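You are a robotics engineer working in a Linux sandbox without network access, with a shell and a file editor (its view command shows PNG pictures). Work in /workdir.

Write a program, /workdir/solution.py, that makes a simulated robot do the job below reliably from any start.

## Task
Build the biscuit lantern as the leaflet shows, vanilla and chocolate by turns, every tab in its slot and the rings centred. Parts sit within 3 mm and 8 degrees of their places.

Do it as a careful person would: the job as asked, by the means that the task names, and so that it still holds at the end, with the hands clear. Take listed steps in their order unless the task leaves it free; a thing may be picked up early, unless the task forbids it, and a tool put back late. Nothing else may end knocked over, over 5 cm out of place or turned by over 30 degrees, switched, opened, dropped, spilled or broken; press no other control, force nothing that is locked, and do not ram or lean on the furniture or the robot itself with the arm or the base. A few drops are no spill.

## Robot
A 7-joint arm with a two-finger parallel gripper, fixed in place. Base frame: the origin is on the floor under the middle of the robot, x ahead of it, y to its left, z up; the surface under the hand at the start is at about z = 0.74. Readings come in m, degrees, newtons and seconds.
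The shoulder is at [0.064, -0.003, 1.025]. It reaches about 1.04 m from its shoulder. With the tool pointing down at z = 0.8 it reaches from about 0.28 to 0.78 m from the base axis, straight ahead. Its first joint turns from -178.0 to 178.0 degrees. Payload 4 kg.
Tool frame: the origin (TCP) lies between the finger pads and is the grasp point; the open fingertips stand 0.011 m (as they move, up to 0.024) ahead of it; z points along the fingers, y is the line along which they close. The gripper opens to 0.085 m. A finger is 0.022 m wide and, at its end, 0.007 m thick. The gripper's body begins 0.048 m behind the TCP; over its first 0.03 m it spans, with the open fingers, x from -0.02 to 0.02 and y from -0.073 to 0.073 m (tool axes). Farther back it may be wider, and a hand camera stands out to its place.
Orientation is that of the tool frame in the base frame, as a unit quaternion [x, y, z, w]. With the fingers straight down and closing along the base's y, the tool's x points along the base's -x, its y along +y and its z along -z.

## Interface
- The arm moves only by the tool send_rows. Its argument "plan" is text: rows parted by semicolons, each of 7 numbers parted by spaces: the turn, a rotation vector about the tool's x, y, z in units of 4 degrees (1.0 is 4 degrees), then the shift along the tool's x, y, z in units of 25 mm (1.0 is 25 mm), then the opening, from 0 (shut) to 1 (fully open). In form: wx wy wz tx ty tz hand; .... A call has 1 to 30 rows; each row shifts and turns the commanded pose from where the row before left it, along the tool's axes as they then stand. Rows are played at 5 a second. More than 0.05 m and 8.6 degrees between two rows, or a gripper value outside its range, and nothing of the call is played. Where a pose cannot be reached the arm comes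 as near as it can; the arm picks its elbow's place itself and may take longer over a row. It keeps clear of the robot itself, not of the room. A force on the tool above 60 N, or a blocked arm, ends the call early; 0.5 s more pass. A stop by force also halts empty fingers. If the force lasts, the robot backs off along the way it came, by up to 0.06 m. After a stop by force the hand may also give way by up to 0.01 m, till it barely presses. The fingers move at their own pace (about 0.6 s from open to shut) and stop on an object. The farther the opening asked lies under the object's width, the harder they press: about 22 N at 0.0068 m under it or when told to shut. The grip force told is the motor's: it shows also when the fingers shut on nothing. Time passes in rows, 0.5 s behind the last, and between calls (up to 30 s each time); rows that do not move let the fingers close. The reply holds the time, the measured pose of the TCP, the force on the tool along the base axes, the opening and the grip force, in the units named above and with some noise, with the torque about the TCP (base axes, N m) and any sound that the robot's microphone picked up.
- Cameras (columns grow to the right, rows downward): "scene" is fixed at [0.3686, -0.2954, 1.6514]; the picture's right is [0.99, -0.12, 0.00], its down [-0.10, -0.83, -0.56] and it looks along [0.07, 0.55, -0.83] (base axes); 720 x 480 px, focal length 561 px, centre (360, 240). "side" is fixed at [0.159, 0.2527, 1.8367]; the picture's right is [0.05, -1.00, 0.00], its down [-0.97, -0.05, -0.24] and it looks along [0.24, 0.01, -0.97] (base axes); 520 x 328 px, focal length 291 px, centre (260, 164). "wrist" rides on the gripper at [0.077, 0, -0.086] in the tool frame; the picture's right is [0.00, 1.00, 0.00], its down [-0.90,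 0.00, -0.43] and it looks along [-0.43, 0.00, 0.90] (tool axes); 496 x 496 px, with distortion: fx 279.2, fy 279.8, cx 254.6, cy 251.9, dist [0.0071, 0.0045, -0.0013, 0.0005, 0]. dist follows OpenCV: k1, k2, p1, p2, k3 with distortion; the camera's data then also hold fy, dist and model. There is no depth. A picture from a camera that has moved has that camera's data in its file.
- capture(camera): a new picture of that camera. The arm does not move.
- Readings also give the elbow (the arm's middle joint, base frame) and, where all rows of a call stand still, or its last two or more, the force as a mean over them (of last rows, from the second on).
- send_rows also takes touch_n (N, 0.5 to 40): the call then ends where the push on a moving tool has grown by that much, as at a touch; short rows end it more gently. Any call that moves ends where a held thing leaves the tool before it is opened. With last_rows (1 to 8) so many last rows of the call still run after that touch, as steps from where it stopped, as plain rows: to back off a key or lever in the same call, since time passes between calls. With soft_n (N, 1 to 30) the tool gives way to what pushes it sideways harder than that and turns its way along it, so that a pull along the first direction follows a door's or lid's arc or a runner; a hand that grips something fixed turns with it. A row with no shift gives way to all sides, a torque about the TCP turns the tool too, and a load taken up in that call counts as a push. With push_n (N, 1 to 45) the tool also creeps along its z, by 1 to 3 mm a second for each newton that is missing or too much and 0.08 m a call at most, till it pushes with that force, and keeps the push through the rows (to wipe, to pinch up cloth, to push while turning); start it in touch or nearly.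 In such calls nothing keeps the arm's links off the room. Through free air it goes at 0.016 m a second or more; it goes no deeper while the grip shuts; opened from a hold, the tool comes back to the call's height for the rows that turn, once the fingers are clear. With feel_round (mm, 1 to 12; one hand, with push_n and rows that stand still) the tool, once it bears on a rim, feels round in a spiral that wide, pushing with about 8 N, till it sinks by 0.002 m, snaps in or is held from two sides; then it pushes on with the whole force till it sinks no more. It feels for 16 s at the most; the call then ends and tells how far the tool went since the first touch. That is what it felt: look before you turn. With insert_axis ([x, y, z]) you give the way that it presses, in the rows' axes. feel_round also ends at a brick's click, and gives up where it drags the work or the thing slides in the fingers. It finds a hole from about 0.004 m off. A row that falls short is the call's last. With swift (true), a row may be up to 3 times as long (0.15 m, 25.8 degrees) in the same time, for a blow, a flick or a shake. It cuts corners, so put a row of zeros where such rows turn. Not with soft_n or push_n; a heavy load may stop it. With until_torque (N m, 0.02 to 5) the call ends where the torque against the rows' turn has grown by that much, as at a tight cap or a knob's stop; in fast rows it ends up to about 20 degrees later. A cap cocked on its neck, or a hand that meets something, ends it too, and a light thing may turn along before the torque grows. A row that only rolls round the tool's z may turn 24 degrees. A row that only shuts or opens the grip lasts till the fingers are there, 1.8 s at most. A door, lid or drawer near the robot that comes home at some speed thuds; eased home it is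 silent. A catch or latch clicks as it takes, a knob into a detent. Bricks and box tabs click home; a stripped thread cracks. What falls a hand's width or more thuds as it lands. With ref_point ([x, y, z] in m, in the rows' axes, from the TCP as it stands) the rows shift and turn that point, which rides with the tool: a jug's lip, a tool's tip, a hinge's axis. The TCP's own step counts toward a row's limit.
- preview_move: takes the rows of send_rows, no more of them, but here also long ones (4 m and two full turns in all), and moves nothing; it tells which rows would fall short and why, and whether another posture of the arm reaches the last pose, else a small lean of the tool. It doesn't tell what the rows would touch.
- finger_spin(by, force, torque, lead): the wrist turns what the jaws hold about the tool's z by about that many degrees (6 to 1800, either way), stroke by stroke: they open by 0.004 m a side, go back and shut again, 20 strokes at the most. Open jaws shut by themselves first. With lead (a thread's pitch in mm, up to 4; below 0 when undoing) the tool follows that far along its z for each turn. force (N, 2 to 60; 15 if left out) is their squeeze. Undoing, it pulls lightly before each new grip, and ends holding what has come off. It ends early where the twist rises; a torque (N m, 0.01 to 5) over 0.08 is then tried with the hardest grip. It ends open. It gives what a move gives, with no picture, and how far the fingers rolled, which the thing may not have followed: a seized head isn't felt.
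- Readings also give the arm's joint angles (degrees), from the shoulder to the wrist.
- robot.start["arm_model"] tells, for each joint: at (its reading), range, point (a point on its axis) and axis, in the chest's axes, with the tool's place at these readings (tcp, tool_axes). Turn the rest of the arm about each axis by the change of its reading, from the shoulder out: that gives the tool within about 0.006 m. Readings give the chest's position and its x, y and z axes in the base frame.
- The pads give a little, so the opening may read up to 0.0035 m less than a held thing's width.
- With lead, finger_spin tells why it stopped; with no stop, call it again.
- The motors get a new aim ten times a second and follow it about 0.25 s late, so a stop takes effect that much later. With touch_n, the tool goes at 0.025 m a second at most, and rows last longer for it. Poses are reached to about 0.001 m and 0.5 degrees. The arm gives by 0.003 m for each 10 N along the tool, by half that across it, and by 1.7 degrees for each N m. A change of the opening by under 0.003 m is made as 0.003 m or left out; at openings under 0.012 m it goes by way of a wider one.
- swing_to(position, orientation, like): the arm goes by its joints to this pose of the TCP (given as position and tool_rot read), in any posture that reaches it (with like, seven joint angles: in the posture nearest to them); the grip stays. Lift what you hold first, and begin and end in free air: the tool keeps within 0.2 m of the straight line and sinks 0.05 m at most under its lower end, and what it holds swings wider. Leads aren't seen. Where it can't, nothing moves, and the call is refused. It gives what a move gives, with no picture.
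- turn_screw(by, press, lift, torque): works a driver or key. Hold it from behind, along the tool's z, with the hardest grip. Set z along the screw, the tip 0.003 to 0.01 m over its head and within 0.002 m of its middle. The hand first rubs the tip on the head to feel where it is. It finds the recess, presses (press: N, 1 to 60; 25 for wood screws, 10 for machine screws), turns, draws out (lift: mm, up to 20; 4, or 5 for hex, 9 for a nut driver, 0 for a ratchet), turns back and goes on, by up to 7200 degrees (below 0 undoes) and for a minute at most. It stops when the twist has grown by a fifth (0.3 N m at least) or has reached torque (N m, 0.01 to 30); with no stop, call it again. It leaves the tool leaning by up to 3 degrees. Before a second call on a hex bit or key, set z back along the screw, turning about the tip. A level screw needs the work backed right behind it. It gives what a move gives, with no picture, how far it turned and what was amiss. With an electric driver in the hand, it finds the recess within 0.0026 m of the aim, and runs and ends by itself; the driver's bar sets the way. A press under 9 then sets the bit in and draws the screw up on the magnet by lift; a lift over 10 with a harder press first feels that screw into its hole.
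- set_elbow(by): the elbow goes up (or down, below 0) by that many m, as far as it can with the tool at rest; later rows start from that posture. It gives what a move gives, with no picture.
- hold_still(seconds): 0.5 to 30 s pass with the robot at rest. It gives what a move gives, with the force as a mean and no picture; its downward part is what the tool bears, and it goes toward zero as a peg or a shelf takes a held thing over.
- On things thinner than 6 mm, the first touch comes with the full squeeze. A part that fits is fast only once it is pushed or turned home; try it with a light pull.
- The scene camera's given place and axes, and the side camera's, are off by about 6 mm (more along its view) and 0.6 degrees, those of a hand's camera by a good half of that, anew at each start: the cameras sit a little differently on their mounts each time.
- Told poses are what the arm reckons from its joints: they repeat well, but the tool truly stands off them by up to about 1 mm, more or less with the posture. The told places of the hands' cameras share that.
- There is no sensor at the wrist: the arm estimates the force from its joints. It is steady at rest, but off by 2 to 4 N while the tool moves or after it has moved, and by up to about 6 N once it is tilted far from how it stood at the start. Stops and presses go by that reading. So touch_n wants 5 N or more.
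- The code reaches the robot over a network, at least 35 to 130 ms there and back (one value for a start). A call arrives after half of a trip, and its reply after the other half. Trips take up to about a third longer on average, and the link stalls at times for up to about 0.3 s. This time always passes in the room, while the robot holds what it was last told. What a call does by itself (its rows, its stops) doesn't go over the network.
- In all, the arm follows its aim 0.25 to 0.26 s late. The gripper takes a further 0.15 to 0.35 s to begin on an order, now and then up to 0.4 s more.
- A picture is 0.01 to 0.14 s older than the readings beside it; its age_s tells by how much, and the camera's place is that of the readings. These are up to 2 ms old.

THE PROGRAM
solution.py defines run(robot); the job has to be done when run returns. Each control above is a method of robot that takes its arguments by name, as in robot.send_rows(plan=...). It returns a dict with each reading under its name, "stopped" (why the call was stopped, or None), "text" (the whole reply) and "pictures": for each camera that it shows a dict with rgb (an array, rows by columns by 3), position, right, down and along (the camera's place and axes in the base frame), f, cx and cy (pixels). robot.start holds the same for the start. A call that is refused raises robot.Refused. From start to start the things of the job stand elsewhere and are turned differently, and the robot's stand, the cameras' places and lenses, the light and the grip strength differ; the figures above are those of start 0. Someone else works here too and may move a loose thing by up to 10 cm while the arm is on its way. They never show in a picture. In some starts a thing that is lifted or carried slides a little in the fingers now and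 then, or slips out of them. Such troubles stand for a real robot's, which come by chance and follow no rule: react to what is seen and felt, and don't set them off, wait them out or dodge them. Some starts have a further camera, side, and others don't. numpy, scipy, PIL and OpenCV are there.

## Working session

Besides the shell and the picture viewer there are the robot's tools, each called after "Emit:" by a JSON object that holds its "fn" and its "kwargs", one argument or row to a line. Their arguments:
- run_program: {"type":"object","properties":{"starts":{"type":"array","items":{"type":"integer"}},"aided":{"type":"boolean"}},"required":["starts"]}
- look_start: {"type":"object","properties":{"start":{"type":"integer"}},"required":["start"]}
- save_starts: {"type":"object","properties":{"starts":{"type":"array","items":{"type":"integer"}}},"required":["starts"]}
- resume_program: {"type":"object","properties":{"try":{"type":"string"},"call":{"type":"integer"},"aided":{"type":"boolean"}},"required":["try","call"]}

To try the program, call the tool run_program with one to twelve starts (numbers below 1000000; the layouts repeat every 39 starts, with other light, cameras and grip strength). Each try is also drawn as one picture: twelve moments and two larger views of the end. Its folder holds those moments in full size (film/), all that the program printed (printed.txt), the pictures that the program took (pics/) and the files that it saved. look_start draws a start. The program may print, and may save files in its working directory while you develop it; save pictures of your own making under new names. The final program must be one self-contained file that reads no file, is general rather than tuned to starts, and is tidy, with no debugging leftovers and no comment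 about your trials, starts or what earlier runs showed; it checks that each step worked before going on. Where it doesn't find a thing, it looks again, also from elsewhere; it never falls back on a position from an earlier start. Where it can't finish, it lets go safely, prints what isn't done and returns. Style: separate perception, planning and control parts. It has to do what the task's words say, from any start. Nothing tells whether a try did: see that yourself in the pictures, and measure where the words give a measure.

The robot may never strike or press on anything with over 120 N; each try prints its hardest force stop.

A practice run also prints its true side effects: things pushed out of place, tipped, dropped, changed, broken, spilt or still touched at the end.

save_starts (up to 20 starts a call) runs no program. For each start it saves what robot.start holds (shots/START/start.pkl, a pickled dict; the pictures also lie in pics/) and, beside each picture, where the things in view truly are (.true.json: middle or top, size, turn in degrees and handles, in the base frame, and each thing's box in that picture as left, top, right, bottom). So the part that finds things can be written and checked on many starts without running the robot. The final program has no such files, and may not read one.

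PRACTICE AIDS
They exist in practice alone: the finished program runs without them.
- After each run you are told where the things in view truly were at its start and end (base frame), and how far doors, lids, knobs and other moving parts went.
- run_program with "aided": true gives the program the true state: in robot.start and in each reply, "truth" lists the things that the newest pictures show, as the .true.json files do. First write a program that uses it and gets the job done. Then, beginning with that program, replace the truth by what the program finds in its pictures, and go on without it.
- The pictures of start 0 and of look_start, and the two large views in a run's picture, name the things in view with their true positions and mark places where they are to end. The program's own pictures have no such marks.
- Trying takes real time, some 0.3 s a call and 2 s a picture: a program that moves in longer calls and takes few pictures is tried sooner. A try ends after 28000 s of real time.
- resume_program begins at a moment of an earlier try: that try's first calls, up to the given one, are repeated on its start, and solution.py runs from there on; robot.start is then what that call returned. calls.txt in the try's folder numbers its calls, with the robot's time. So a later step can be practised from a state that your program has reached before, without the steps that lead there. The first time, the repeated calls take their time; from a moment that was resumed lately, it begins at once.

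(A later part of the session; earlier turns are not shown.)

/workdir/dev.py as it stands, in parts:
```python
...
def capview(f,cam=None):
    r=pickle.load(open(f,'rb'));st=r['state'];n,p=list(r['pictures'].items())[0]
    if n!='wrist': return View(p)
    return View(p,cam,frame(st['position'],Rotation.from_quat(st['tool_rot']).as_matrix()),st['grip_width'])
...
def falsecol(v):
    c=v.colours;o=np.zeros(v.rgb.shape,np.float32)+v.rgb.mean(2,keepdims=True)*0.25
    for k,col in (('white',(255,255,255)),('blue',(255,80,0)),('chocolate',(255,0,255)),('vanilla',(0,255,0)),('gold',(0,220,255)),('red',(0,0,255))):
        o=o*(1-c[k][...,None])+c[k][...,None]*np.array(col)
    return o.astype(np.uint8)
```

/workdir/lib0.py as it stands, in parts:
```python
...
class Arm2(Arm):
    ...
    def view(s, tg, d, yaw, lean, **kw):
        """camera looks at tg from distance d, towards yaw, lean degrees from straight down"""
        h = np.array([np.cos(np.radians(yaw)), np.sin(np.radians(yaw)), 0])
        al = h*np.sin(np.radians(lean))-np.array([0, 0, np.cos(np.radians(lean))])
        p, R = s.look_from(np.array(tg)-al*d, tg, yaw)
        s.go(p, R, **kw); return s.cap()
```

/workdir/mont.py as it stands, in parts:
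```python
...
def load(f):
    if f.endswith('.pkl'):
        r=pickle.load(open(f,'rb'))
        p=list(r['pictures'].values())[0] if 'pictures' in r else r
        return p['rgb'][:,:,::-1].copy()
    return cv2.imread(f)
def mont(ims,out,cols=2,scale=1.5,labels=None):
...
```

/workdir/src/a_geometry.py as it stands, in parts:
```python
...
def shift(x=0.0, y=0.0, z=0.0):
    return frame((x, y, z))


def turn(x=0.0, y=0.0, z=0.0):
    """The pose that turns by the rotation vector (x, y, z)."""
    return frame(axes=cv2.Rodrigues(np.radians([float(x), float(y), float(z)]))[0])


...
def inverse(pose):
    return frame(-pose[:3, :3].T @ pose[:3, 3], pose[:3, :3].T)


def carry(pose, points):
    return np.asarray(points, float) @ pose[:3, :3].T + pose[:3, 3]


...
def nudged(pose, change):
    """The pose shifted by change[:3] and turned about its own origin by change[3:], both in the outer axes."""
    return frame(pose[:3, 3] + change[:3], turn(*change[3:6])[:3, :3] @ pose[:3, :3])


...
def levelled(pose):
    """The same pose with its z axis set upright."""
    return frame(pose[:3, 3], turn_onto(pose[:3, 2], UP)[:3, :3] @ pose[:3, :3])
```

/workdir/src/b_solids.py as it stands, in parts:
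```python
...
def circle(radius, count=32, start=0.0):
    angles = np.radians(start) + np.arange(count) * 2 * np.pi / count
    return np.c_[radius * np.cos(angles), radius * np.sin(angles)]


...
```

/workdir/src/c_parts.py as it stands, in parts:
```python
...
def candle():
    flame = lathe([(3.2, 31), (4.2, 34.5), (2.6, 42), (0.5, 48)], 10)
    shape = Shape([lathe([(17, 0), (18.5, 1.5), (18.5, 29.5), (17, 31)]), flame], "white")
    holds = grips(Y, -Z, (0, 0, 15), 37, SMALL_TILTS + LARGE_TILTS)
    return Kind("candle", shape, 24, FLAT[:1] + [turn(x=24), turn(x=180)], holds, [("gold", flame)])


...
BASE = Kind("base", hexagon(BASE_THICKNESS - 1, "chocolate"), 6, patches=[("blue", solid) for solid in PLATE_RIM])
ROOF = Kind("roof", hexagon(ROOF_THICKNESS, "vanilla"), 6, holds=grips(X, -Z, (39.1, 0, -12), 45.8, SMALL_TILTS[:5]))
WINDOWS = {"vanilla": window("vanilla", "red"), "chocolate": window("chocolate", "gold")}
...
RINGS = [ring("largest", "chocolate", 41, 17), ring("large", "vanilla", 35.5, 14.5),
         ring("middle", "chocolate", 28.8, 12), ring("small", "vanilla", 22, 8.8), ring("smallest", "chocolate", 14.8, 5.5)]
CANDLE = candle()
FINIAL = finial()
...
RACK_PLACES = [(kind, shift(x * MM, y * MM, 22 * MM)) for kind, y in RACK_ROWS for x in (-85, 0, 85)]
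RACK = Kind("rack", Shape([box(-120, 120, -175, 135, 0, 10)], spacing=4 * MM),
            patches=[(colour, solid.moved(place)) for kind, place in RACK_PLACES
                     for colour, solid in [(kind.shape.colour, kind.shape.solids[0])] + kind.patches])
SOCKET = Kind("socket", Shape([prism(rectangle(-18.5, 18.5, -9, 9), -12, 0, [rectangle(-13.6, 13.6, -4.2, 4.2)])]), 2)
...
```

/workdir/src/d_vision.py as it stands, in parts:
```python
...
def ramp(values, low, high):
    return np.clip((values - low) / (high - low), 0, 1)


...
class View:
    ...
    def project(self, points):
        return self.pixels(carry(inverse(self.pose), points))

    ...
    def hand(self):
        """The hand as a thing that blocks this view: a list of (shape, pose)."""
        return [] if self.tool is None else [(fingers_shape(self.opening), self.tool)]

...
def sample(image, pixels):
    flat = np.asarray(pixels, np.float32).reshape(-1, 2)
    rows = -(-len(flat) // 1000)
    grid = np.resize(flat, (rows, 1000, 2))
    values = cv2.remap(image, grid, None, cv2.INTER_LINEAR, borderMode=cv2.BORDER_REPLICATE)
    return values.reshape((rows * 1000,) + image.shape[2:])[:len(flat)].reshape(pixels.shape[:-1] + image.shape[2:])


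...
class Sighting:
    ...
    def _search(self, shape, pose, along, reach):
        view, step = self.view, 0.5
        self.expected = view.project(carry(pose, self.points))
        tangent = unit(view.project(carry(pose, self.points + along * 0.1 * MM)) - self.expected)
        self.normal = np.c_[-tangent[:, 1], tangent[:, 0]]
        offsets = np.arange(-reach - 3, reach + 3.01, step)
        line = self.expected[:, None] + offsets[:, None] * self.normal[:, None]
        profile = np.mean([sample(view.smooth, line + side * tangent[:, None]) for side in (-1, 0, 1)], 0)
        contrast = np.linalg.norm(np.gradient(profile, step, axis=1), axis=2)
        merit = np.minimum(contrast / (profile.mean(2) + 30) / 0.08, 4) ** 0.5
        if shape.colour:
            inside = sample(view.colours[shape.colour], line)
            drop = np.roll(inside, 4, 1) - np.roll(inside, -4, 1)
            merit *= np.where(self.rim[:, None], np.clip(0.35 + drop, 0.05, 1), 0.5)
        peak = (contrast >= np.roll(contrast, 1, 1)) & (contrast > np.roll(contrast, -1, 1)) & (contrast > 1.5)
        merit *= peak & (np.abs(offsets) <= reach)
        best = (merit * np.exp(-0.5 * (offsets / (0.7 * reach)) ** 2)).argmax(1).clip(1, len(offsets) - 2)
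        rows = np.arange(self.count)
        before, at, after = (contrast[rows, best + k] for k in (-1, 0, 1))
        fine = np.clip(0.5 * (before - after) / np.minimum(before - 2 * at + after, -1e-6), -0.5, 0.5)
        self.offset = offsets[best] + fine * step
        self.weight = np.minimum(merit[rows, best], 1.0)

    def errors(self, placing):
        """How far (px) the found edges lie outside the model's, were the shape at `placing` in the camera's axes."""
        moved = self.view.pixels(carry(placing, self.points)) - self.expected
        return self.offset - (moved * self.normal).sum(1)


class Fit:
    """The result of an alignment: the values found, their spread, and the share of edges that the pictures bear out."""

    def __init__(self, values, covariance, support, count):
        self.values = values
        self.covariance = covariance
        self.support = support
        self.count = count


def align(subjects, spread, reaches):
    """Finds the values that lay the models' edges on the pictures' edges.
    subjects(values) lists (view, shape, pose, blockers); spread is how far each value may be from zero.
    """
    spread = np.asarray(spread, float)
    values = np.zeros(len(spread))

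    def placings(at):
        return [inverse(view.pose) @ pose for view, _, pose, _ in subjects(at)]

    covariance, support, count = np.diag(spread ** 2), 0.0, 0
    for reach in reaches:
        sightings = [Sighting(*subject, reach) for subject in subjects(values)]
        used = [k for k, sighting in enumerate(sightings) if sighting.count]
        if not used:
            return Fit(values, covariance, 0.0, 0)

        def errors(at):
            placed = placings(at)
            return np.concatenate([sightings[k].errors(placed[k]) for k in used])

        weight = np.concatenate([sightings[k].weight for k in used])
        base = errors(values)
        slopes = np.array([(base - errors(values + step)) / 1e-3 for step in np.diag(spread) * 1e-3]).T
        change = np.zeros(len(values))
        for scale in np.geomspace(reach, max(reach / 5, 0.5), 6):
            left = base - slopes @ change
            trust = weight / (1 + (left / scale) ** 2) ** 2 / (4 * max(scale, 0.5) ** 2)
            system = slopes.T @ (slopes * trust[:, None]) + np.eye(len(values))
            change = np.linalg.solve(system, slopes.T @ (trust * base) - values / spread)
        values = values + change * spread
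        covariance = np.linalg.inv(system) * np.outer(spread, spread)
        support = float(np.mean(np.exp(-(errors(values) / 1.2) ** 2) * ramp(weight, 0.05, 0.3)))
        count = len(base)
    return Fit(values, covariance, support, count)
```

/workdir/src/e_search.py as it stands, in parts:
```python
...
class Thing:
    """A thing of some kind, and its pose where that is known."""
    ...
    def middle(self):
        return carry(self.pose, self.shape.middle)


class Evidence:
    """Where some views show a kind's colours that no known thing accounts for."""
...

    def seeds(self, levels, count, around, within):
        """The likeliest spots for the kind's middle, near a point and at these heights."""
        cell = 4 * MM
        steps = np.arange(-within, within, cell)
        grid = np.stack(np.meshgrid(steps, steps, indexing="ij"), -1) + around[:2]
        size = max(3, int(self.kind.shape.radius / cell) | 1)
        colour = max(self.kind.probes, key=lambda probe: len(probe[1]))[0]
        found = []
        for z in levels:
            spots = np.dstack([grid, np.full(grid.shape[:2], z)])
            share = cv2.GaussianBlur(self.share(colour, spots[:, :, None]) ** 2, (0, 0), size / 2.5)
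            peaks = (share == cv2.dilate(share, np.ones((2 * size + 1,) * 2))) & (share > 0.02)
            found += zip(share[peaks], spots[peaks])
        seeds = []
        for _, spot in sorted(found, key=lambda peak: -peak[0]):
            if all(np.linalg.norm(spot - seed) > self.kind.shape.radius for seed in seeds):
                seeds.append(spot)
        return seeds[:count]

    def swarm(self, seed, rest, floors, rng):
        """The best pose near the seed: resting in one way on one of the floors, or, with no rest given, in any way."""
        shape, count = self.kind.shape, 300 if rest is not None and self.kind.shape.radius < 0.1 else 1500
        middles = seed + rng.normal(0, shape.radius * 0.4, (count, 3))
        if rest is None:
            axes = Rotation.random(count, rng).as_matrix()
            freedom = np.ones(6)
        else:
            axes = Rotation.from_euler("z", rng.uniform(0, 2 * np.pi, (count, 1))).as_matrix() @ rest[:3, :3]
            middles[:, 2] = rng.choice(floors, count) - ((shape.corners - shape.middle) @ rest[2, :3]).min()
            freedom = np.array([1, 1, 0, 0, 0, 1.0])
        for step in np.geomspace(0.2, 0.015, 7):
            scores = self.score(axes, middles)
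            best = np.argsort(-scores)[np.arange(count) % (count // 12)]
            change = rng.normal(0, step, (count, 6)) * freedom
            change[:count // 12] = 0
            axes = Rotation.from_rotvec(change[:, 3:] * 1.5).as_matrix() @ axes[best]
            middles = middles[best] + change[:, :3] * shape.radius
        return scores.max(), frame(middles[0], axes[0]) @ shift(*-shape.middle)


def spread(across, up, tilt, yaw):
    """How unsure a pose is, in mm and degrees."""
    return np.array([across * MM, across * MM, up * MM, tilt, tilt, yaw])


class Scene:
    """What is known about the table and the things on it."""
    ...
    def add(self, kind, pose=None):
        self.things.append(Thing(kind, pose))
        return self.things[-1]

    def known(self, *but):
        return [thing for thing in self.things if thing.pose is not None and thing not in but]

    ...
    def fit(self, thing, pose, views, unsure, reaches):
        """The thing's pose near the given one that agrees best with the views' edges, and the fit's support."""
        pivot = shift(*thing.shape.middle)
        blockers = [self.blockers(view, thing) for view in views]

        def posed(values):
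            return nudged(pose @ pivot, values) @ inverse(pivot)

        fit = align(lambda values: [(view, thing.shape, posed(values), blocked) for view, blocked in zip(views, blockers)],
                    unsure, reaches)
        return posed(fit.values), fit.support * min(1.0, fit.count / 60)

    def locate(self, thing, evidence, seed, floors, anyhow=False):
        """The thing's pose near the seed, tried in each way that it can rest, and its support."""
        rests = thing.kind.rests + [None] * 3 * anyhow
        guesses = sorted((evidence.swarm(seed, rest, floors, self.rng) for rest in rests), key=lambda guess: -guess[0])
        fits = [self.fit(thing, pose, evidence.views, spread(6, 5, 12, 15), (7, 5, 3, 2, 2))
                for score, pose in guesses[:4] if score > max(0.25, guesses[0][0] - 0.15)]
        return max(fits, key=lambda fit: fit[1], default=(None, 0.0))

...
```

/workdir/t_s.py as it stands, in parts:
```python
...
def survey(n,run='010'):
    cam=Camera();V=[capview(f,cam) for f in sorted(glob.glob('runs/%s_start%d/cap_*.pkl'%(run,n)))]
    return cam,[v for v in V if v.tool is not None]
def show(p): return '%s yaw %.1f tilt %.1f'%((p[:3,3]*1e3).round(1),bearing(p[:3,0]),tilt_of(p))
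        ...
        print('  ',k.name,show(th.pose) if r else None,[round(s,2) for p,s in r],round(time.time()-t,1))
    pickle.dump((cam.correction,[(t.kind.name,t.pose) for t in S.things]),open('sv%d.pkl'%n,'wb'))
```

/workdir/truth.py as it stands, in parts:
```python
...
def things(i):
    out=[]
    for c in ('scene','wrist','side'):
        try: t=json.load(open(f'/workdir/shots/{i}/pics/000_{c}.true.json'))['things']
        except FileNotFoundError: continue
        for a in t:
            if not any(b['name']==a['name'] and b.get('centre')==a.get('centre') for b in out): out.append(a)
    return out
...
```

```bash
cd /workdir; python3 - <<'E'
import re
s=open('src/c_parts.py').read()
s=s.replace("FLAT[:1] + [turn(x=24), turn(x=180)]","FLAT[:1] + [turn(x=24)]")
open('src/c_parts.py','w').write(s)
s=open('src/e_search.py').read()
a=s.index("    def locate(");
s=s[:a]+'''    def locate(self, thing, evidence, seed, floors, rests):
        """The thing's pose near the seed, tried in each of these ways to rest, and how well the views bear it out."""
        guesses = sorted((evidence.swarm(seed, rest, floors, self.rng) for rest in rests), key=lambda guess: -guess[0])
        fits = [self.fit(thing, pose, evidence.views, spread(6, 5, 12, 15), (7, 5, 3, 2, 2))
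                for score, pose in guesses[:4] if score > max(0.25, guesses[0][0] - 0.15)]
        return max(((pose, support * evidence.rate(pose)) for pose, support in fits), key=lambda fit: fit[1], default=(None, 0))

    def search(self, thing, views, around, within, levels=(), rests=None):
        """Places where the views may show the thing: a list of (pose, confidence), the best first."""
        evidence = Evidence(thing.kind, views, self.known(thing))
        floors = self.floors() + list(levels)
        heights = [floor + rise for floor in floors[1:] for rise in {0.004, min(0.035, thing.shape.middle[2])} if rise > 0]
        found = [self.locate(thing, evidence, seed, floors, rests or thing.kind.rests)
                 for seed in evidence.seeds(heights, 6, around, within)]
        return sorted((fit for fit in found if fit[0] is not None), key=lambda fit: -fit[1])
'''
s=s.replace('''    def seeds(self''','''    def rate(self, pose):
        return float(self.score(pose[None, :3, :3], carry(pose, self.kind.shape.middle)[None])[0])

    def seeds(self''')
open('src/e_search.py','w').write(s)
E
cat > t_r.py <<'E'
from t_s import *
for n in map(int,sys.argv[1:]):
    cam,V=survey(n);S=Scene();C=np.array([.06,0,0.]);t=time.time()
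    base=S.add(BASE);r=S.search(base,V,C,0.85,[0.753]);base.pose=r[0][0];print(n,'base',[(round(s,2)) for p,s in r],round(time.time()-t,1))
    B0=levelled(base.pose);B0[2,3]=.764
    def subj(x):
        cam.correction=nudged(np.eye(4),x[:6]);return [(v,BASE.shape,nudged(B0,x[6:]),v.hand()) for v in V]
    f=align(subj,[.004,.004,.008,.5,.5,.5,.01,.01,.0002,.1,.1,5],[8,5,3,2,2]);subj(f.values);base.pose=nudged(B0,f.values[6:]);print(f.values[:6]*([1e3]*3+[1]*3),show(base.pose),f.support)
    ev=Evidence(RACK,V,S.known());H=[]
    for k in WINDOWS.values():
        r=S.search(Thing(k),V,base.pose[:3,3],.6,rests=[np.eye(4)]);print('  ',[round(s,2) for p,s in r],round(time.time()-t,1))
        H+=[levelled(p)@a@inverse(pl) for p,s in r for a in k.alike for kk,pl in RACK_PLACES if kk is k]
    sc=[ev.rate(h) for h in H];print(np.sort(sc)[::-1][:10]);R=H[np.argmax(sc)];R[2,3]=.74
    f=align(lambda x:[(v,k.shape,nudged(R,x)@pl,v.hand()) for v in V for k,pl in RACK_PLACES],spread(8,.3,.1,4),(8,5,3,2));R=nudged(R,f.values);print('rack',show(R),f.support,round(time.time()-t,1), 'base in rack',carry(inverse(R),base.pose[:3,3]))
    S.add(RACK,R)
    for k,pl in RACK_PLACES:S.add(k,R@pl);S.add(SOCKET,R@pl)
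    T=truth.things(n);print('  true',np.mean([a['centre'] for a in T if 'wind' in a['name'] or 'leaf' in a['name']],0)*1e3,[(a['name'][:9],a['centre'],a['yaw'],a['tilt']) for a in T if not('wind' in a['name'] or 'leaf' in a['name'])])
    for k in [ROOF]+RINGS+[CANDLE,FINIAL]:
        th=S.add(k);r=S.search(th,V,base.pose[:3,3],.6)
        if r: th.pose=r[0][0]
        print('  ',k.name,show(th.pose) if r else None,[round(s,2) for p,s in r][:3],round(time.time()-t,1))
    pickle.dump((cam.correction,[(t.kind.name,t.pose) for t in S.things]),open('sv%d.pkl'%n,'wb'))
E
(python3 t_r.py 28 4 11 > o1.txt 2>&1 &  python3 t_r.py 26 29 34 > o2.txt 2>&1; wait); cat o1.txt o2.txt | cut -c1-260
```

```text
28 base [0.54, 0.17, 0.13, 0.08] 1.7
[ 0.545  2.153 -0.87   0.099  0.117 -0.35 ] [419.6 -49.6 764. ] yaw 180.0 tilt 0.2 0.9430809172735344
   [0.25, 0.14, 0.09, 0.09, 0.07, 0.06] 3.6
   [0.18, 0.18, 0.11, 0.11, 0.09, 0.08] 4.8
[0.475 0.325 0.252 0.141 0.128 0.121 0.11  0.106 0.103 0.102]
rack [ 417.4 -335.5  739.9] yaw -92.6 tilt 0.1 0.7210479321437301 5.7 base in rack [-0.286 -0.011  0.024]
  true [ 417.417 -335.75   787.   ] [('battery c', [0.386, -0.49, 0.769], -76.0, 27), ('roof bisc', [0.285, 0.203, 0.757], -67.0, 0), ('largest r', [0.504, 0.168, 0.755], -159.0, 0), ('large rin', [0.525, 0.296, 0.755], -71.0, 0)]
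   roof [284.4 203.2 763.6] yaw -36.9 tilt 0.3 [0.65, 0.07, 0.05] 6.9
   largest ring [503.5 168.6 760.7] yaw -47.0 tilt 0.7 [0.46, 0.27, 0.24] 8.7
   large ring [525.1 296.2 760. ] yaw -160.4 tilt 0.7 [0.28, 0.15, 0.12] 10.5
   middle ring [395.1 369.7 760.7] yaw -49.4 tilt 2.7 [0.36, 0.31, 0.28] 12.2
   small ring [308.3 347.9 760. ] yaw -129.9 tilt 1.9 [0.36, 0.23, 0.12] 14.0
   smallest ring [412.3 213.9 761.3] yaw -58.4 tilt 7.7 [0.44, 0.37, 0.37] 15.6
   candle [ 386.1 -478.3  747.6] yaw -15.4 tilt 27.8 [0.43, 0.26, 0.21] 19.6
   finial [ 239.4 -232.8  767. ] yaw -101.5 tilt 0.4 [0.67] 20.7
4 base [0.58, 0.12, 0.12] 1.5
[ 0.137  0.13  -1.526  0.086 -0.159  0.191] [469.3  99.8 764. ] yaw 180.0 tilt 0.1 0.9335012905071481
   [0.14, 0.11, 0.09, 0.08] 3.0
   [0.1, 0.08, 0.08, 0.07] 4.1
[0.155 0.125 0.117 0.113 0.112 0.109 0.105 0.103 0.099 0.083]
rack [474.3 398.1 740.1] yaw -37.4 tilt 0.0 0.19403624861766355 4.9 base in rack [ 0.177 -0.24   0.024]
  true [ 456.25 -170.25  787.  ] [('battery c', [0.315, -0.078, 0.774], -41.0, 0), ('roof bisc', [0.367, 0.357, 0.757], -92.0, 0), ('largest r', [0.537, 0.309, 0.755], -7.0, 0), ('large rin', [0.615, 0.43, 0.755], -175.0, 0)]
   roof [367.  356.9 763.8] yaw 57.5 tilt 0.4 [0.47] 5.8
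   largest ring [536.2 308.6 761. ] yaw -52.0 tilt 2.2 [0.39, 0.19, 0.16] 7.6
   large ring [614.  428.4 761.7] yaw -150.9 tilt 5.5 [0.33, 0.18, 0.13] 9.5
   middle ring [ 658.1 -459.2  751.8] yaw -118.5 tilt 2.9 [0.28, 0.16, 0.12] 11.3
   small ring [329.7 495.6 759.9] yaw 113.0 tilt 1.2 [0.31, 0.26, 0.26] 13.3
   smallest ring [517.2 395.3 761.1] yaw 15.9 tilt 5.0 [0.26, 0.21, 0.15] 15.1
   candle [697.9 -97.7 744.5] yaw -70.0 tilt 5.0 [0.23, 0.19, 0.19] 18.7
   finial [ 286.6 -135.   767.5] yaw -23.5 tilt 0.3 [0.58, 0.17, 0.15] 22.9
11 base [0.45, 0.14, 0.12, 0.09] 1.5
[ 2.61   1.066 -1.102  0.07   0.082  0.02 ] [297.2 438.2 764. ] yaw 165.0 tilt 0.1 0.8994428338291831
   [0.21, 0.18, 0.15, 0.15, 0.15, 0.1] 3.1
   [0.12, 0.12, 0.11] 4.3
[0.122 0.12  0.118 0.111 0.1   0.095 0.093 0.09  0.086 0.085]
rack [132.8 592.3 740. ] yaw -177.1 tilt 0.0 0.2860724053601667 5.2 base in rack [-0.157  0.162  0.024]
  true [492. 234. 787.] [('battery c', [0.273, 0.226, 0.769], 121.0, 27), ('roof bisc', [0.067, 0.52, 0.757], -43.0, 0), ('largest r', [0.207, 0.617, 0.755], 92.0, 0), ('large rin', [0.134, 0.797, 0.755], 50.0, 16)]
   roof [ 67.6 519.4 764.4] yaw 167.3 tilt 0.2 [0.48, 0.22, 0.14] 6.4
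   largest ring [207.2 616.6 761.5] yaw -155.9 tilt 2.6 [0.33, 0.2, 0.15] 8.4
   large ring [134.4 798.7 761.7] yaw -121.4 tilt 13.7 [0.42, 0.2, 0.18] 10.6
   middle ring [-305.9  -28.7  767. ] yaw 66.9 tilt 79.4 [0.27, 0.26, 0.23] 12.4
   small ring [-86.7 583.7 761.2] yaw 170.4 tilt 1.6 [0.38, 0.28, 0.27] 14.4
   smallest ring [ 74.  645.  760.8] yaw 12.1 tilt 6.6 [0.27, 0.25, 0.2] 16.5
   candle [281.1 218.4 748.4] yaw -154.4 tilt 26.2 [0.47, 0.24, 0.2] 20.5
   finial [526.4 208.9 768. ] yaw 130.7 tilt 0.4 [0.49] 22.2
26 base [0.62, 0.11, 0.1, 0.08] 1.6
[ 1.718  1.605 -4.879 -0.071 -0.163 -0.188] [331.7 402.2 764. ] yaw 164.9 tilt 0.1 0.8414811544440791
   [0.28, 0.18, 0.12, 0.12, 0.09, 0.09] 3.5
   [0.14, 0.13, 0.11, 0.11, 0.1] 4.8
[0.412 0.337 0.229 0.171 0.141 0.139 0.133 0.104 0.101 0.091]
rack [527.6 200.2 740.2] yaw -47.3 tilt 0.2 0.6526624328419316 5.7 base in rack [-0.281 -0.007  0.024]
  true [528.25  200.917 787.   ] [('battery c', [0.418, 0.108, 0.774], -121.0, 0), ('roof bisc', [0.088, 0.476, 0.757], -44.0, 0), ('largest r', [0.249, 0.557, 0.755], 89.0, 0), ('large rin', [0.133, 0.733, 0.755], 102.0, 0)]
   roof [ 87.7 475.5 764.5] yaw -73.9 tilt 0.1 [0.5, 0.19, 0.12] 6.8
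   largest ring [248.7 556.5 761.2] yaw 21.1 tilt 2.2 [0.48, 0.19, 0.13] 8.5
   large ring [132.8 733.8 763.1] yaw -123.9 tilt 11.0 [0.39, 0.18, 0.14] 10.5
   middle ring [ 31.9 661.3 762.3] yaw 163.1 tilt 3.8 [0.27, 0.21, 0.2] 12.5
   small ring [-44.5 595.  760.7] yaw 162.0 tilt 2.4 [0.37, 0.32, 0.19] 14.5
   smallest ring [112.  583.1 761.6] yaw -81.7 tilt 5.7 [0.28, 0.21, 0.18] 16.3
   candle [284.6 722.  767. ] yaw 53.5 tilt 89.7 [0.25, 0.21, 0.2] 20.2
   finial [639.4  15.9 751.9] yaw 79.0 tilt 101.5 [0.45] 21.7
29 base [0.49, 0.16, 0.16, 0.14, 0.11] 1.7
[-1.03   2.045 -0.358 -0.284 -0.178  0.102] [473.3 332.1 764. ] yaw 164.9 tilt 0.1 0.921218648830211
   [0.3, 0.23, 0.17, 0.13, 0.11, 0.1] 3.3
   [0.16, 0.14, 0.1, 0.07] 4.4
[0.349 0.291 0.201 0.138 0.127 0.127 0.127 0.124 0.112 0.109]
rack [686.6 134.4 740.1] yaw -45.0 tilt 0.1 0.699214045172007 5.3 base in rack [-0.291 -0.011  0.024]
  true [687.    135.167 787.   ] [('battery c', [0.621, -0.061, 0.774], 84.0, 0), ('roof bisc', [0.247, 0.384, 0.757], -7.0, 0), ('largest r', [0.411, 0.561, 0.755], 22.0, 0), ('large rin', [0.308, 0.634, 0.755], -96.0, 0)]
   roof [246.1 384.  764.4] yaw -97.2 tilt 0.2 [0.63, 0.23, 0.11] 6.3
   largest ring [410.6 560.5 761.4] yaw 179.2 tilt 2.3 [0.47, 0.19, 0.16] 8.0
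   large ring [308.2 633.9 759.3] yaw 150.8 tilt 1.0 [0.35, 0.17, 0.16] 9.8
   middle ring [124.  606.8 759. ] yaw -156.8 tilt 18.5 [0.36, 0.21, 0.2] 11.5
   small ring [ 83.2 467.1 760.2] yaw -78.4 tilt 30.0 [0.44, 0.29] 13.0
   smallest ring [302.9 518.6 761.2] yaw -109.0 tilt 5.5 [0.3, 0.28, 0.22] 14.7
   candle [620.  -61.7 750.1] yaw 28.5 tilt 0.4 [0.48, 0.3, 0.29] 18.0
   finial [448.2  68.5 749.3] yaw 129.1 tilt 82.7 [0.54] 19.5
34 base [0.56, 0.1, 0.09, 0.08, 0.08, 0.07] 1.6
[ 3.465 -0.537  4.528  0.034 -0.22   0.116] [438.2 368.7 764. ] yaw 45.0 tilt 0.1 0.9414619433402698
   [0.34, 0.19, 0.16, 0.15, 0.1, 0.1] 3.4
   [0.25, 0.11, 0.09] 4.5
[0.395 0.388 0.322 0.319 0.219 0.216 0.17  0.152 0.14  0.138]
rack [651.9 171.5 740.3] yaw -44.9 tilt 0.2 0.6862418814810018 5.4 base in rack [-0.291 -0.011  0.024]
  true [651.25  170.583 787.   ] [('battery c', [0.405, 0.142, 0.769], -69.0, 26), ('roof bisc', [0.158, 0.437, 0.757], -66.0, 0), ('largest r', [0.391, 0.534, 0.755], -153.0, 14), ('large rin', [0.282, 0.667, 0.755], 52.0, 0)]
   roof [157.9 437.8 764.1] yaw 144.1 tilt 0.2 [0.7, 0.1, 0.04] 6.3
   largest ring [391.8 533.9 760.1] yaw -17.1 tilt 14.1 [0.49, 0.18, 0.13] 8.1
   large ring [282.1 668.3 761.2] yaw -127.0 tilt 1.9 [0.53, 0.13, 0.13] 10.1
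   middle ring [144.1 634.4 761.5] yaw -51.3 tilt 3.8 [0.34, 0.15, 0.13] 11.8
   small ring [ 41.8 511.  759.3] yaw -80.6 tilt 29.6 [0.52, 0.21, 0.18] 13.9
   smallest ring [225.5 578.  761.4] yaw -162.8 tilt 3.3 [0.38, 0.2, 0.17] 15.8
   candle [415.8 140.7 747.6] yaw -115.1 tilt 25.9 [0.5, 0.23, 0.23] 19.5
   finial [566.4  68.  767.5] yaw -179.5 tilt 0.3 [0.5] 20.5
```

```bash
cd /workdir; python3 - <<'E'
from t_s import *
ims=[]
for n in (4,11):
    cam,V=survey(n)
    ims+=[(255*(V[i].rgb[:,:,::-1]/255)**.75).astype(np.uint8) for i in (0,1,3,8)]+[falsecol(V[i]) for i in (0,1,3,8)]
mont(ims,'v/a.png',4,0.7)
E
```

```text
(no output)
```

View /workdir/v/a.png

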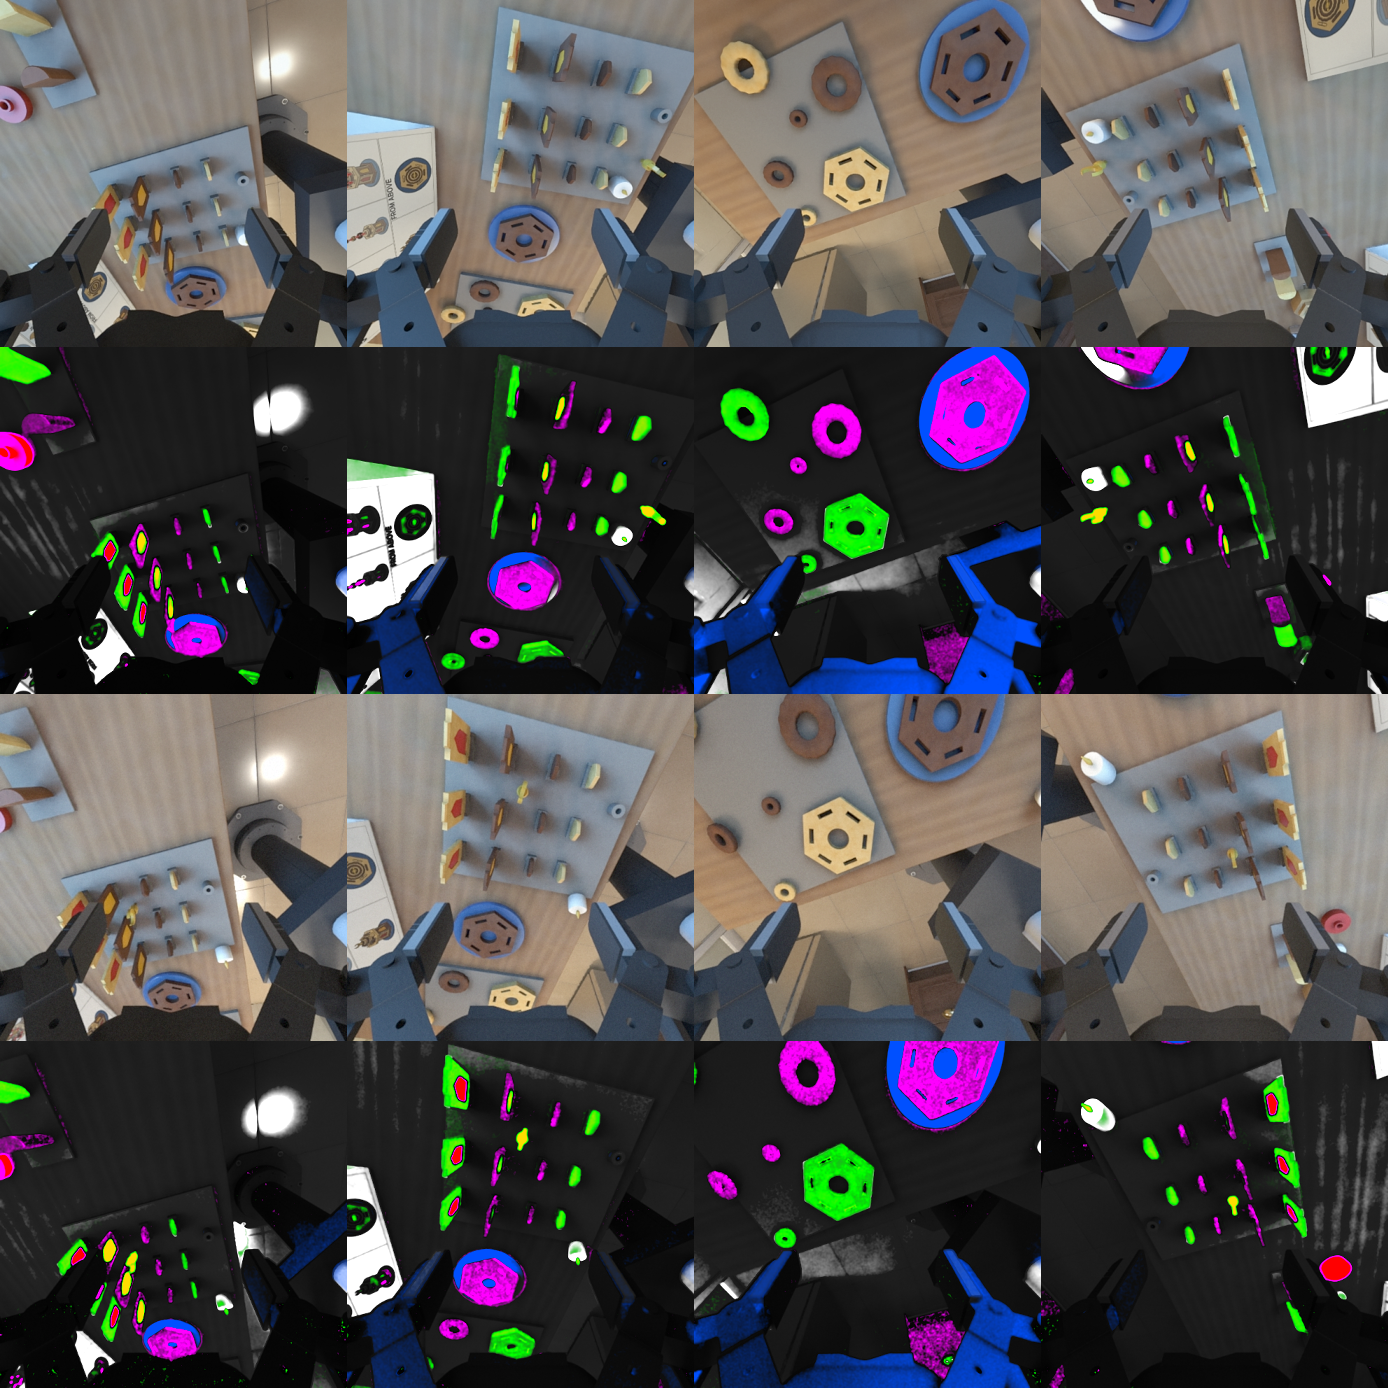

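```bash
cd /workdir; python3 - <<'E'
s=open('src/d_vision.py').read()
s=s.replace('''        if shape.colour:
            inside = sample(view.colours[shape.colour], line)
            drop = np.roll(inside, 4, 1) - np.roll(inside, -4, 1)
            merit *=''','''        self.bounds = np.zeros(0)
        if shape.colour:
            inside = sample(view.colours[shape.colour], line)
            drop = np.roll(inside, 4, 1) - np.roll(inside, -4, 1)
            self.bounds = drop[self.rim, len(offsets) // 2]
            merit *=''')
s=s.replace('''    """The result of an alignment: the values found, their spread, and the share of edges that the pictures bear out."""

    def __init__(self, values, covariance, support, count):
        self.values = values
        self.covariance = covariance
        self.support = support
        self.count = count
''','''    """The result of an alignment.

    support is the share of the models' edges that the pictures bear out; outline tells how sharply the things' colours
    end where their outlines should be. Both run from 0 to 1.
    """

    def __init__(self, values, support=0.0, outline=0.0):
        self.values = values
        self.support = support
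        self.outline = outline
''')
s=s.replace('''    covariance, support, count = np.diag(spread ** 2), 0.0, 0
''','')
s=s.replace("return Fit(values, covariance, 0.0, 0)","return Fit(values)")
a=s.index("        covariance = np.linalg.inv(system)")
s=s[:a]+'''    borne_out = np.exp(-(errors(values) / 1.2) ** 2) * ramp(weight, 0.05, 0.3)
    bounds = np.concatenate([sightings[k].bounds for k in used])
    return Fit(values, borne_out.sum() / max(len(borne_out), 60), max(bounds.sum(), 0) / max(len(bounds), 40))
'''
open('src/d_vision.py','w').write(s)
s=open('src/e_search.py').read()
a=s.index("    def seeds(");b=s.index("    def swarm(")
s=s[:a]+'''    def seeds(self, colour, radius, levels, around, within):
        """The likeliest spots for a patch of this colour and size, near a point and at these heights."""
        cell = max(3 * MM, radius / 12)
        steps = np.arange(-within, within, cell)
        grid = np.stack(np.meshgrid(steps, steps, indexing="ij"), -1) + around[:2]
        size = int(radius / cell) | 1
        found = []
        for z in levels:
            spots = np.dstack([grid, np.full(grid.shape[:2], z)])
            share = self.share(colour, spots[:, :, None]) ** 2
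            share = cv2.GaussianBlur(share, (0, 0), size / 2) - cv2.GaussianBlur(share, (0, 0), size * 1.2)
            peaks = (share == cv2.dilate(share, np.ones((2 * size + 1,) * 2))) & (share > 0.01)
            found += zip(share[peaks], spots[peaks])
        seeds = []
        for _, spot in sorted(found, key=lambda peak: -peak[0]):
            if all(np.linalg.norm(spot - seed) > radius for seed in seeds):
                seeds.append(spot)
        return seeds[:5]

'''+s[b:]
s=s.replace("return posed(fit.values), fit.support * min(1.0, fit.count / 60)","return posed(fit.values), fit")
s=s.replace('''        return max(((pose, support * evidence.rate(pose)) for pose, support in fits), key=lambda fit: fit[1], default=(None, 0))''',
'''        rated = [(pose, np.cbrt(fit.support * fit.outline * evidence.rate(pose))) for pose, fit in fits]
        return max(rated, key=lambda found: found[1], default=(None, 0.0))''')
s=s.replace("for seed in evidence.seeds(heights, 6, around, within)]","for seed in evidence.seeds(thing.shape.colour, thing.shape.radius, heights, around, within)]")
open('src/e_search.py','w').write(s)
s=open('t_r.py').read()
a=s.index("    for k in WINDOWS.values():");b=s.index("    f=align(lambda x:[(v,k.shape")
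s=s[:a]+'''    for k in WINDOWS.values():
        for sd in ev.seeds(k.patches[0][0],.015,[.80],base.pose[:3,3],.6):
            H+=[shift(sd[0],sd[1],.762)@turn(z=y)@inverse(pl) for y in range(0,360,3) for kk,pl in RACK_PLACES if kk is k]
    H=np.array(H);sc=ev.score(H[:,:3,:3],H[:,:3,:3]@RACK.shape.middle+H[:,:3,3]);print(np.sort(sc)[::-1][:10]);R=H[np.argmax(sc)];R[2,3]=.74
'''+s[b:]
s=s.replace("    T=truth.things(n);print(","    lf=S.add(LEAFLET);ev=Evidence(LEAFLET,V,S.known());g=[ev.swarm(sd,np.eye(4),[.74],S.rng) for sd in ev.seeds('white',.15,[.80,.86],base.pose[:3,3],.6)];print([round(a,2) for a,b in g]);lf.pose=max(g,key=lambda a:a[0])[1];print('leaflet',show(inverse(R)@lf.pose));lf.pose,f=S.fit(lf,lf.pose,V,spread(15,.1,.1,8),(25,15,8,4));print('leaflet',show(inverse(R)@lf.pose),f.support,f.outline,round(time.time()-t,1))\n    T=truth.things(n);0 and print(")
open('t_r.py','w').write(s)
E
(python3 t_r.py 28 4 11 > o1.txt 2>&1 &  python3 t_r.py 26 29 34 > o2.txt 2>&1; wait); cat o1.txt o2.txt | sed 's/np.float64//g' | cut -c1-160
```

```text
28 base [(0.66), (0.27), (0.25), (0.14)] 1.1
[ 0.546  2.156 -0.871  0.1    0.117 -0.35 ] [419.6 -49.6 764. ] yaw 120.0 tilt 0.2 0.9435758245977582
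[0.468 0.442 0.438 0.384 0.349 0.345 0.34  0.339 0.331 0.331]
rack [ 417.4 -335.5  739.9] yaw -92.7 tilt 0.1 0.7212824334084184 2.8 base in rack [-0.286 -0.011  0.024]
[(0.58)]
leaflet [-367.3  330.     0.2] yaw -176.7 tilt 0.1
leaflet [-361.   330.8    0.2] yaw -176.4 tilt 0.1 0.2535605625452093 0.06883686 3.4
   roof [284.4 203.2 763.6] yaw -156.9 tilt 0.3 [(0.68), (0.17), (0.16)] 4.5
   largest ring [503.5 168.6 760.7] yaw -46.8 tilt 0.7 [(0.67), (0.4), (0.34)] 6.5
   large ring [525.1 296.2 760. ] yaw 87.3 tilt 0.7 [(0.53), (0.32), (0.27)] 8.2
   middle ring [395.1 369.7 760.7] yaw -26.8 tilt 2.7 [(0.56), (0.43), (0.32)] 9.9
   small ring [308.4 347.9 760. ] yaw -129.8 tilt 1.9 [(0.58), (0.43), (0.27)] 11.6
   smallest ring [412.4 213.9 761.3] yaw -58.5 tilt 7.8 [(0.59), (0.51), (0.4)] 13.1
   candle [ 386.1 -478.3  747.6] yaw -15.2 tilt 27.8 [(0.6), (0.39), (0.36)] 16.9
   finial [ 239.4 -232.8  767. ] yaw -101.5 tilt 0.4 [(0.78)] 18.1
4 base [(0.69), (0.21), (0.19)] 1.0
[ 0.137  0.133 -1.526  0.086 -0.159  0.191] [469.3  99.8 764. ] yaw 180.0 tilt 0.1 0.9335401189638342
[0.361 0.349 0.338 0.334 0.316 0.295 0.275 0.268 0.268 0.26 ]
rack [ 455.8 -170.5  740. ] yaw -88.9 tilt 0.1 0.7187146160499225 2.7 base in rack [-0.27   0.019  0.024]
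[(0.64), (0.23), (0.22)]
leaflet [-188.9  421.5   -0.3] yaw 83.3 tilt 0.1
leaflet [-187.8  421.3   -0.3] yaw 82.1 tilt 0.1 0.2178646958088471 0.078338474 4.1
   roof [366.9 356.9 763.8] yaw -122.5 tilt 0.4 [(0.59), (0.23)] 5.0
   largest ring [536.2 308.7 760.7] yaw -52.2 tilt 2.1 [(0.6), (0.4), (0.3)] 6.9
   large ring [614.  429.  760.3] yaw -151.4 tilt 1.2 [(0.67), (0.34), (0.27)] 8.6
   middle ring [440.8 492.1 760.2] yaw -138.6 tilt 2.8 [(0.52), (0.35), (0.21)] 10.4
   small ring [329.7 495.6 759.9] yaw 113.0 tilt 1.2 [(0.56), (0.42), (0.41)] 12.2
   smallest ring [517.  395.5 761.3] yaw -33.7 tilt 5.3 [(0.48), (0.39), (0.3)] 13.7
   candle [314.4 -78.4 750.5] yaw -66.6 tilt 0.5 [(0.48), (0.44), (0.36)] 17.5
   finial [ 286.6 -135.   767.5] yaw -23.5 tilt 0.3 [(0.72)] 18.8
11 base [(0.56), (0.23), (0.21), (0.16)] 1.1
[ 2.609  1.063 -1.103  0.07   0.082  0.02 ] [297.2 438.2 764. ] yaw 165.0 tilt 0.1 0.8995813232801678
[0.398 0.394 0.374 0.369 0.316 0.311 0.303 0.293 0.29  0.287]
rack [492.6 234.2 740.2] yaw -42.6 tilt 0.2 0.7018486145922027 2.7 base in rack [-0.282  0.018  0.024]
[(0.56), (0.23), (0.24), (0.21)]
leaflet [-216.2  313.9   -1. ] yaw -149.6 tilt 0.2
leaflet [-210.6  310.4   -1. ] yaw -151.5 tilt 0.2 0.28942391001146817 0.010456549 4.2
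   roof [ 67.5 519.4 764.4] yaw -132.7 tilt 0.1 [(0.6), (0.44)] 5.0
   largest ring [207.2 616.8 761.2] yaw -155.5 tilt 2.1 [(0.6), (0.31), (0.26)] 6.6
   large ring [134.5 798.8 761.7] yaw -120.5 tilt 14.5 [(0.65), (0.38), (0.36)] 8.3
   middle ring [-304.9  -27.   768. ] yaw 67.5 tilt 79.1 [(0.37), (0.35), (0.32)] 9.8
   small ring [-86.7 583.7 761.2] yaw 170.1 tilt 1.5 [(0.58), (0.5), (0.41)] 11.2
   smallest ring [ 74.3 644.9 761.1] yaw 30.6 tilt 7.6 [(0.48), (0.31), (0.3)] 12.9
   candle [281.  218.5 748.3] yaw 26.4 tilt 25.9 [(0.63), (0.43), (0.42)] 16.5
   finial [526.4 208.9 768. ] yaw 130.7 tilt 0.4 [(0.64)] 17.7
26 base [(0.7), (0.24), (0.23), (0.14)] 1.1
[ 1.733  1.612 -4.879 -0.071 -0.164 -0.187] [331.7 402.2 764. ] yaw 104.9 tilt 0.1 0.8424570750260574
[0.375 0.352 0.35  0.344 0.343 0.337 0.336 0.335 0.32  0.315]
rack [527.6 200.2 740.2] yaw -47.3 tilt 0.2 0.6523702603206503 2.8 base in rack [-0.281 -0.007  0.024]
[(0.58), (0.24), (0.22)]
leaflet [-364.1  256.9   -0.9] yaw -174.8 tilt 0.2
leaflet [-376.7  260.8   -0.9] yaw -170.4 tilt 0.2 0.21708716808464426 0.03304523 4.1
   roof [ 87.7 475.5 764.5] yaw -133.9 tilt 0.1 [(0.6), (0.12)] 4.9
   largest ring [248.7 556.5 761.2] yaw 21.2 tilt 2.2 [(0.67), (0.26), (0.26)] 6.8
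   large ring [133.  731.4 761.2] yaw -122.6 tilt 0.9 [(0.59), (0.35), (0.32)] 8.7
   middle ring [ 31.9 661.3 762.3] yaw 163.1 tilt 3.8 [(0.47), (0.32), (0.27)] 10.4
   small ring [-44.5 595.  760.7] yaw 140.4 tilt 2.5 [(0.61), (0.48), (0.44)] 12.3
   smallest ring [108.5 587.5 751.3] yaw -146.0 tilt 119.2 [(0.45), (0.32), (0.32)] 14.1
   candle [407.7 107.3 752.6] yaw 73.9 tilt 22.1 [(0.52), (0.4), (0.38)] 17.9
   finial [639.4  15.9 751.9] yaw 79.0 tilt 101.5 [(0.63)] 19.4
29 base [(0.62), (0.24), (0.24), (0.2), (0.16)] 1.1
[-1.026  2.048 -0.361 -0.284 -0.178  0.102] [473.4 332.1 764. ] yaw 164.9 tilt 0.1 0.9208727969677127
[0.386 0.375 0.375 0.31  0.301 0.292 0.292 0.288 0.283 0.281]
rack [686.6 134.4 740.1] yaw -45.0 tilt 0.1 0.6992433767519961 2.6 base in rack [-0.291 -0.011  0.024]
[(0.45), (0.45), (0.21)]
leaflet [-294.7  214.5   -0. ] yaw -170.5 tilt 0.1
leaflet [-279.4  218.3   -0. ] yaw -170.3 tilt 0.1 0.409874909140081 0.15924433 4.0
   roof [246.1 384.  764.4] yaw -97.2 tilt 0.2 [(0.73), (0.14)] 4.8
   largest ring [410.6 560.6 761.4] yaw 179.2 tilt 2.3 [(0.66), (0.32), (0.3)] 6.6
   large ring [308.2 633.9 759.3] yaw -73.4 tilt 1.0 [(0.59), (0.29), (0.26)] 8.2
   middle ring [124.  606.8 759. ] yaw -156.9 tilt 18.5 [(0.55), (0.36), (0.35)] 9.8
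   small ring [ 83.2 467.1 760.2] yaw -78.4 tilt 30.0 [(0.66), (0.42)] 11.3
   smallest ring [302.9 518.6 761.2] yaw -176.7 tilt 5.6 [(0.5), (0.47), (0.47)] 12.8
   candle [620.  -61.7 750.2] yaw 13.7 tilt 0.4 [(0.6), (0.47), (0.43)] 16.5
   finial [448.2  68.5 749.3] yaw 129.1 tilt 82.7 [(0.7)] 18.0
34 base [(0.66), (0.16), (0.15), (0.14), (0.14)] 1.1
[ 3.459 -0.538  4.529  0.034 -0.22   0.116] [438.2 368.7 764. ] yaw 45.0 tilt 0.1 0.9414777497504097
[0.449 0.436 0.428 0.4   0.398 0.356 0.35  0.34  0.334 0.331]
rack [651.9 171.5 740.3] yaw -44.9 tilt 0.2 0.6858923575208039 2.7 base in rack [-0.291 -0.011  0.024]
[(0.59), (0.39), (0.39), (0.2), (0.2)]
leaflet [-190.8  282.1   -0.7] yaw -158.5 tilt 0.2
leaflet [-187.9  278.2   -0.7] yaw -158.1 tilt 0.2 0.24250079729243063 0.060459737 4.3
   roof [157.9 437.8 764.1] yaw -155.9 tilt 0.2 [(0.74), (0.26), (0.18)] 5.2
   largest ring [391.8 533.9 760.1] yaw -17.1 tilt 14.1 [(0.64), (0.33), (0.28)] 6.8
   large ring [282.1 668.3 761.2] yaw -172.0 tilt 1.8 [(0.71), (0.31), (0.29)] 8.5
   middle ring [144.1 634.4 761.5] yaw -51.2 tilt 3.8 [(0.55), (0.4), (0.3)] 10.0
   small ring [ 41.8 511.  759.3] yaw -80.7 tilt 29.6 [(0.72), (0.54), (0.4)] 11.8
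   smallest ring [225.5 578.  761.3] yaw -163.6 tilt 3.2 [(0.57), (0.42), (0.36)] 13.3
   candle [415.8 140.7 747.6] yaw -115.2 tilt 25.9 [(0.64), (0.47), (0.41)] 16.8
   finial [566.4  68.  767.5] yaw -179.6 tilt 0.3 [(0.66)] 17.9
```

```bash
cd /workdir; cat > t_l.py <<'E'
from t_s import *
ims=[]
for n in (28,4):
    cam,V=survey(n);corr,T=pickle.load(open('sv%d.pkl'%n,'rb'));cam.correction=corr;R=[p for k,p in T if k=='rack'][0]
    sc=[capview(f) for f in sorted(glob.glob('runs/010_start%d/cap_*.pkl'%n))];sc=[v for v in sc if v.tool is None][0]
    for v in (sc,V[2],V[7]):
        im=(255*(v.rgb[:,:,::-1]/255)**.75).astype(np.uint8).copy()
        for x in np.arange(-.6,.21,.05):
            for y in np.arange(0,.45,.05):
                p=v.project(carry(R,[x,y,0]));cv2.circle(im,tuple(int(a) for a in p),2,(0,0,255) if abs(x+.3)<1e-6 or abs(y-.2)<1e-6 else (0,255,0),-1)
        ims.append(im[:,120:616] if v is sc else im)
mont(ims,'v/a.png',3,.93)
E
python3 t_l.py
```

```text
(no output)
```

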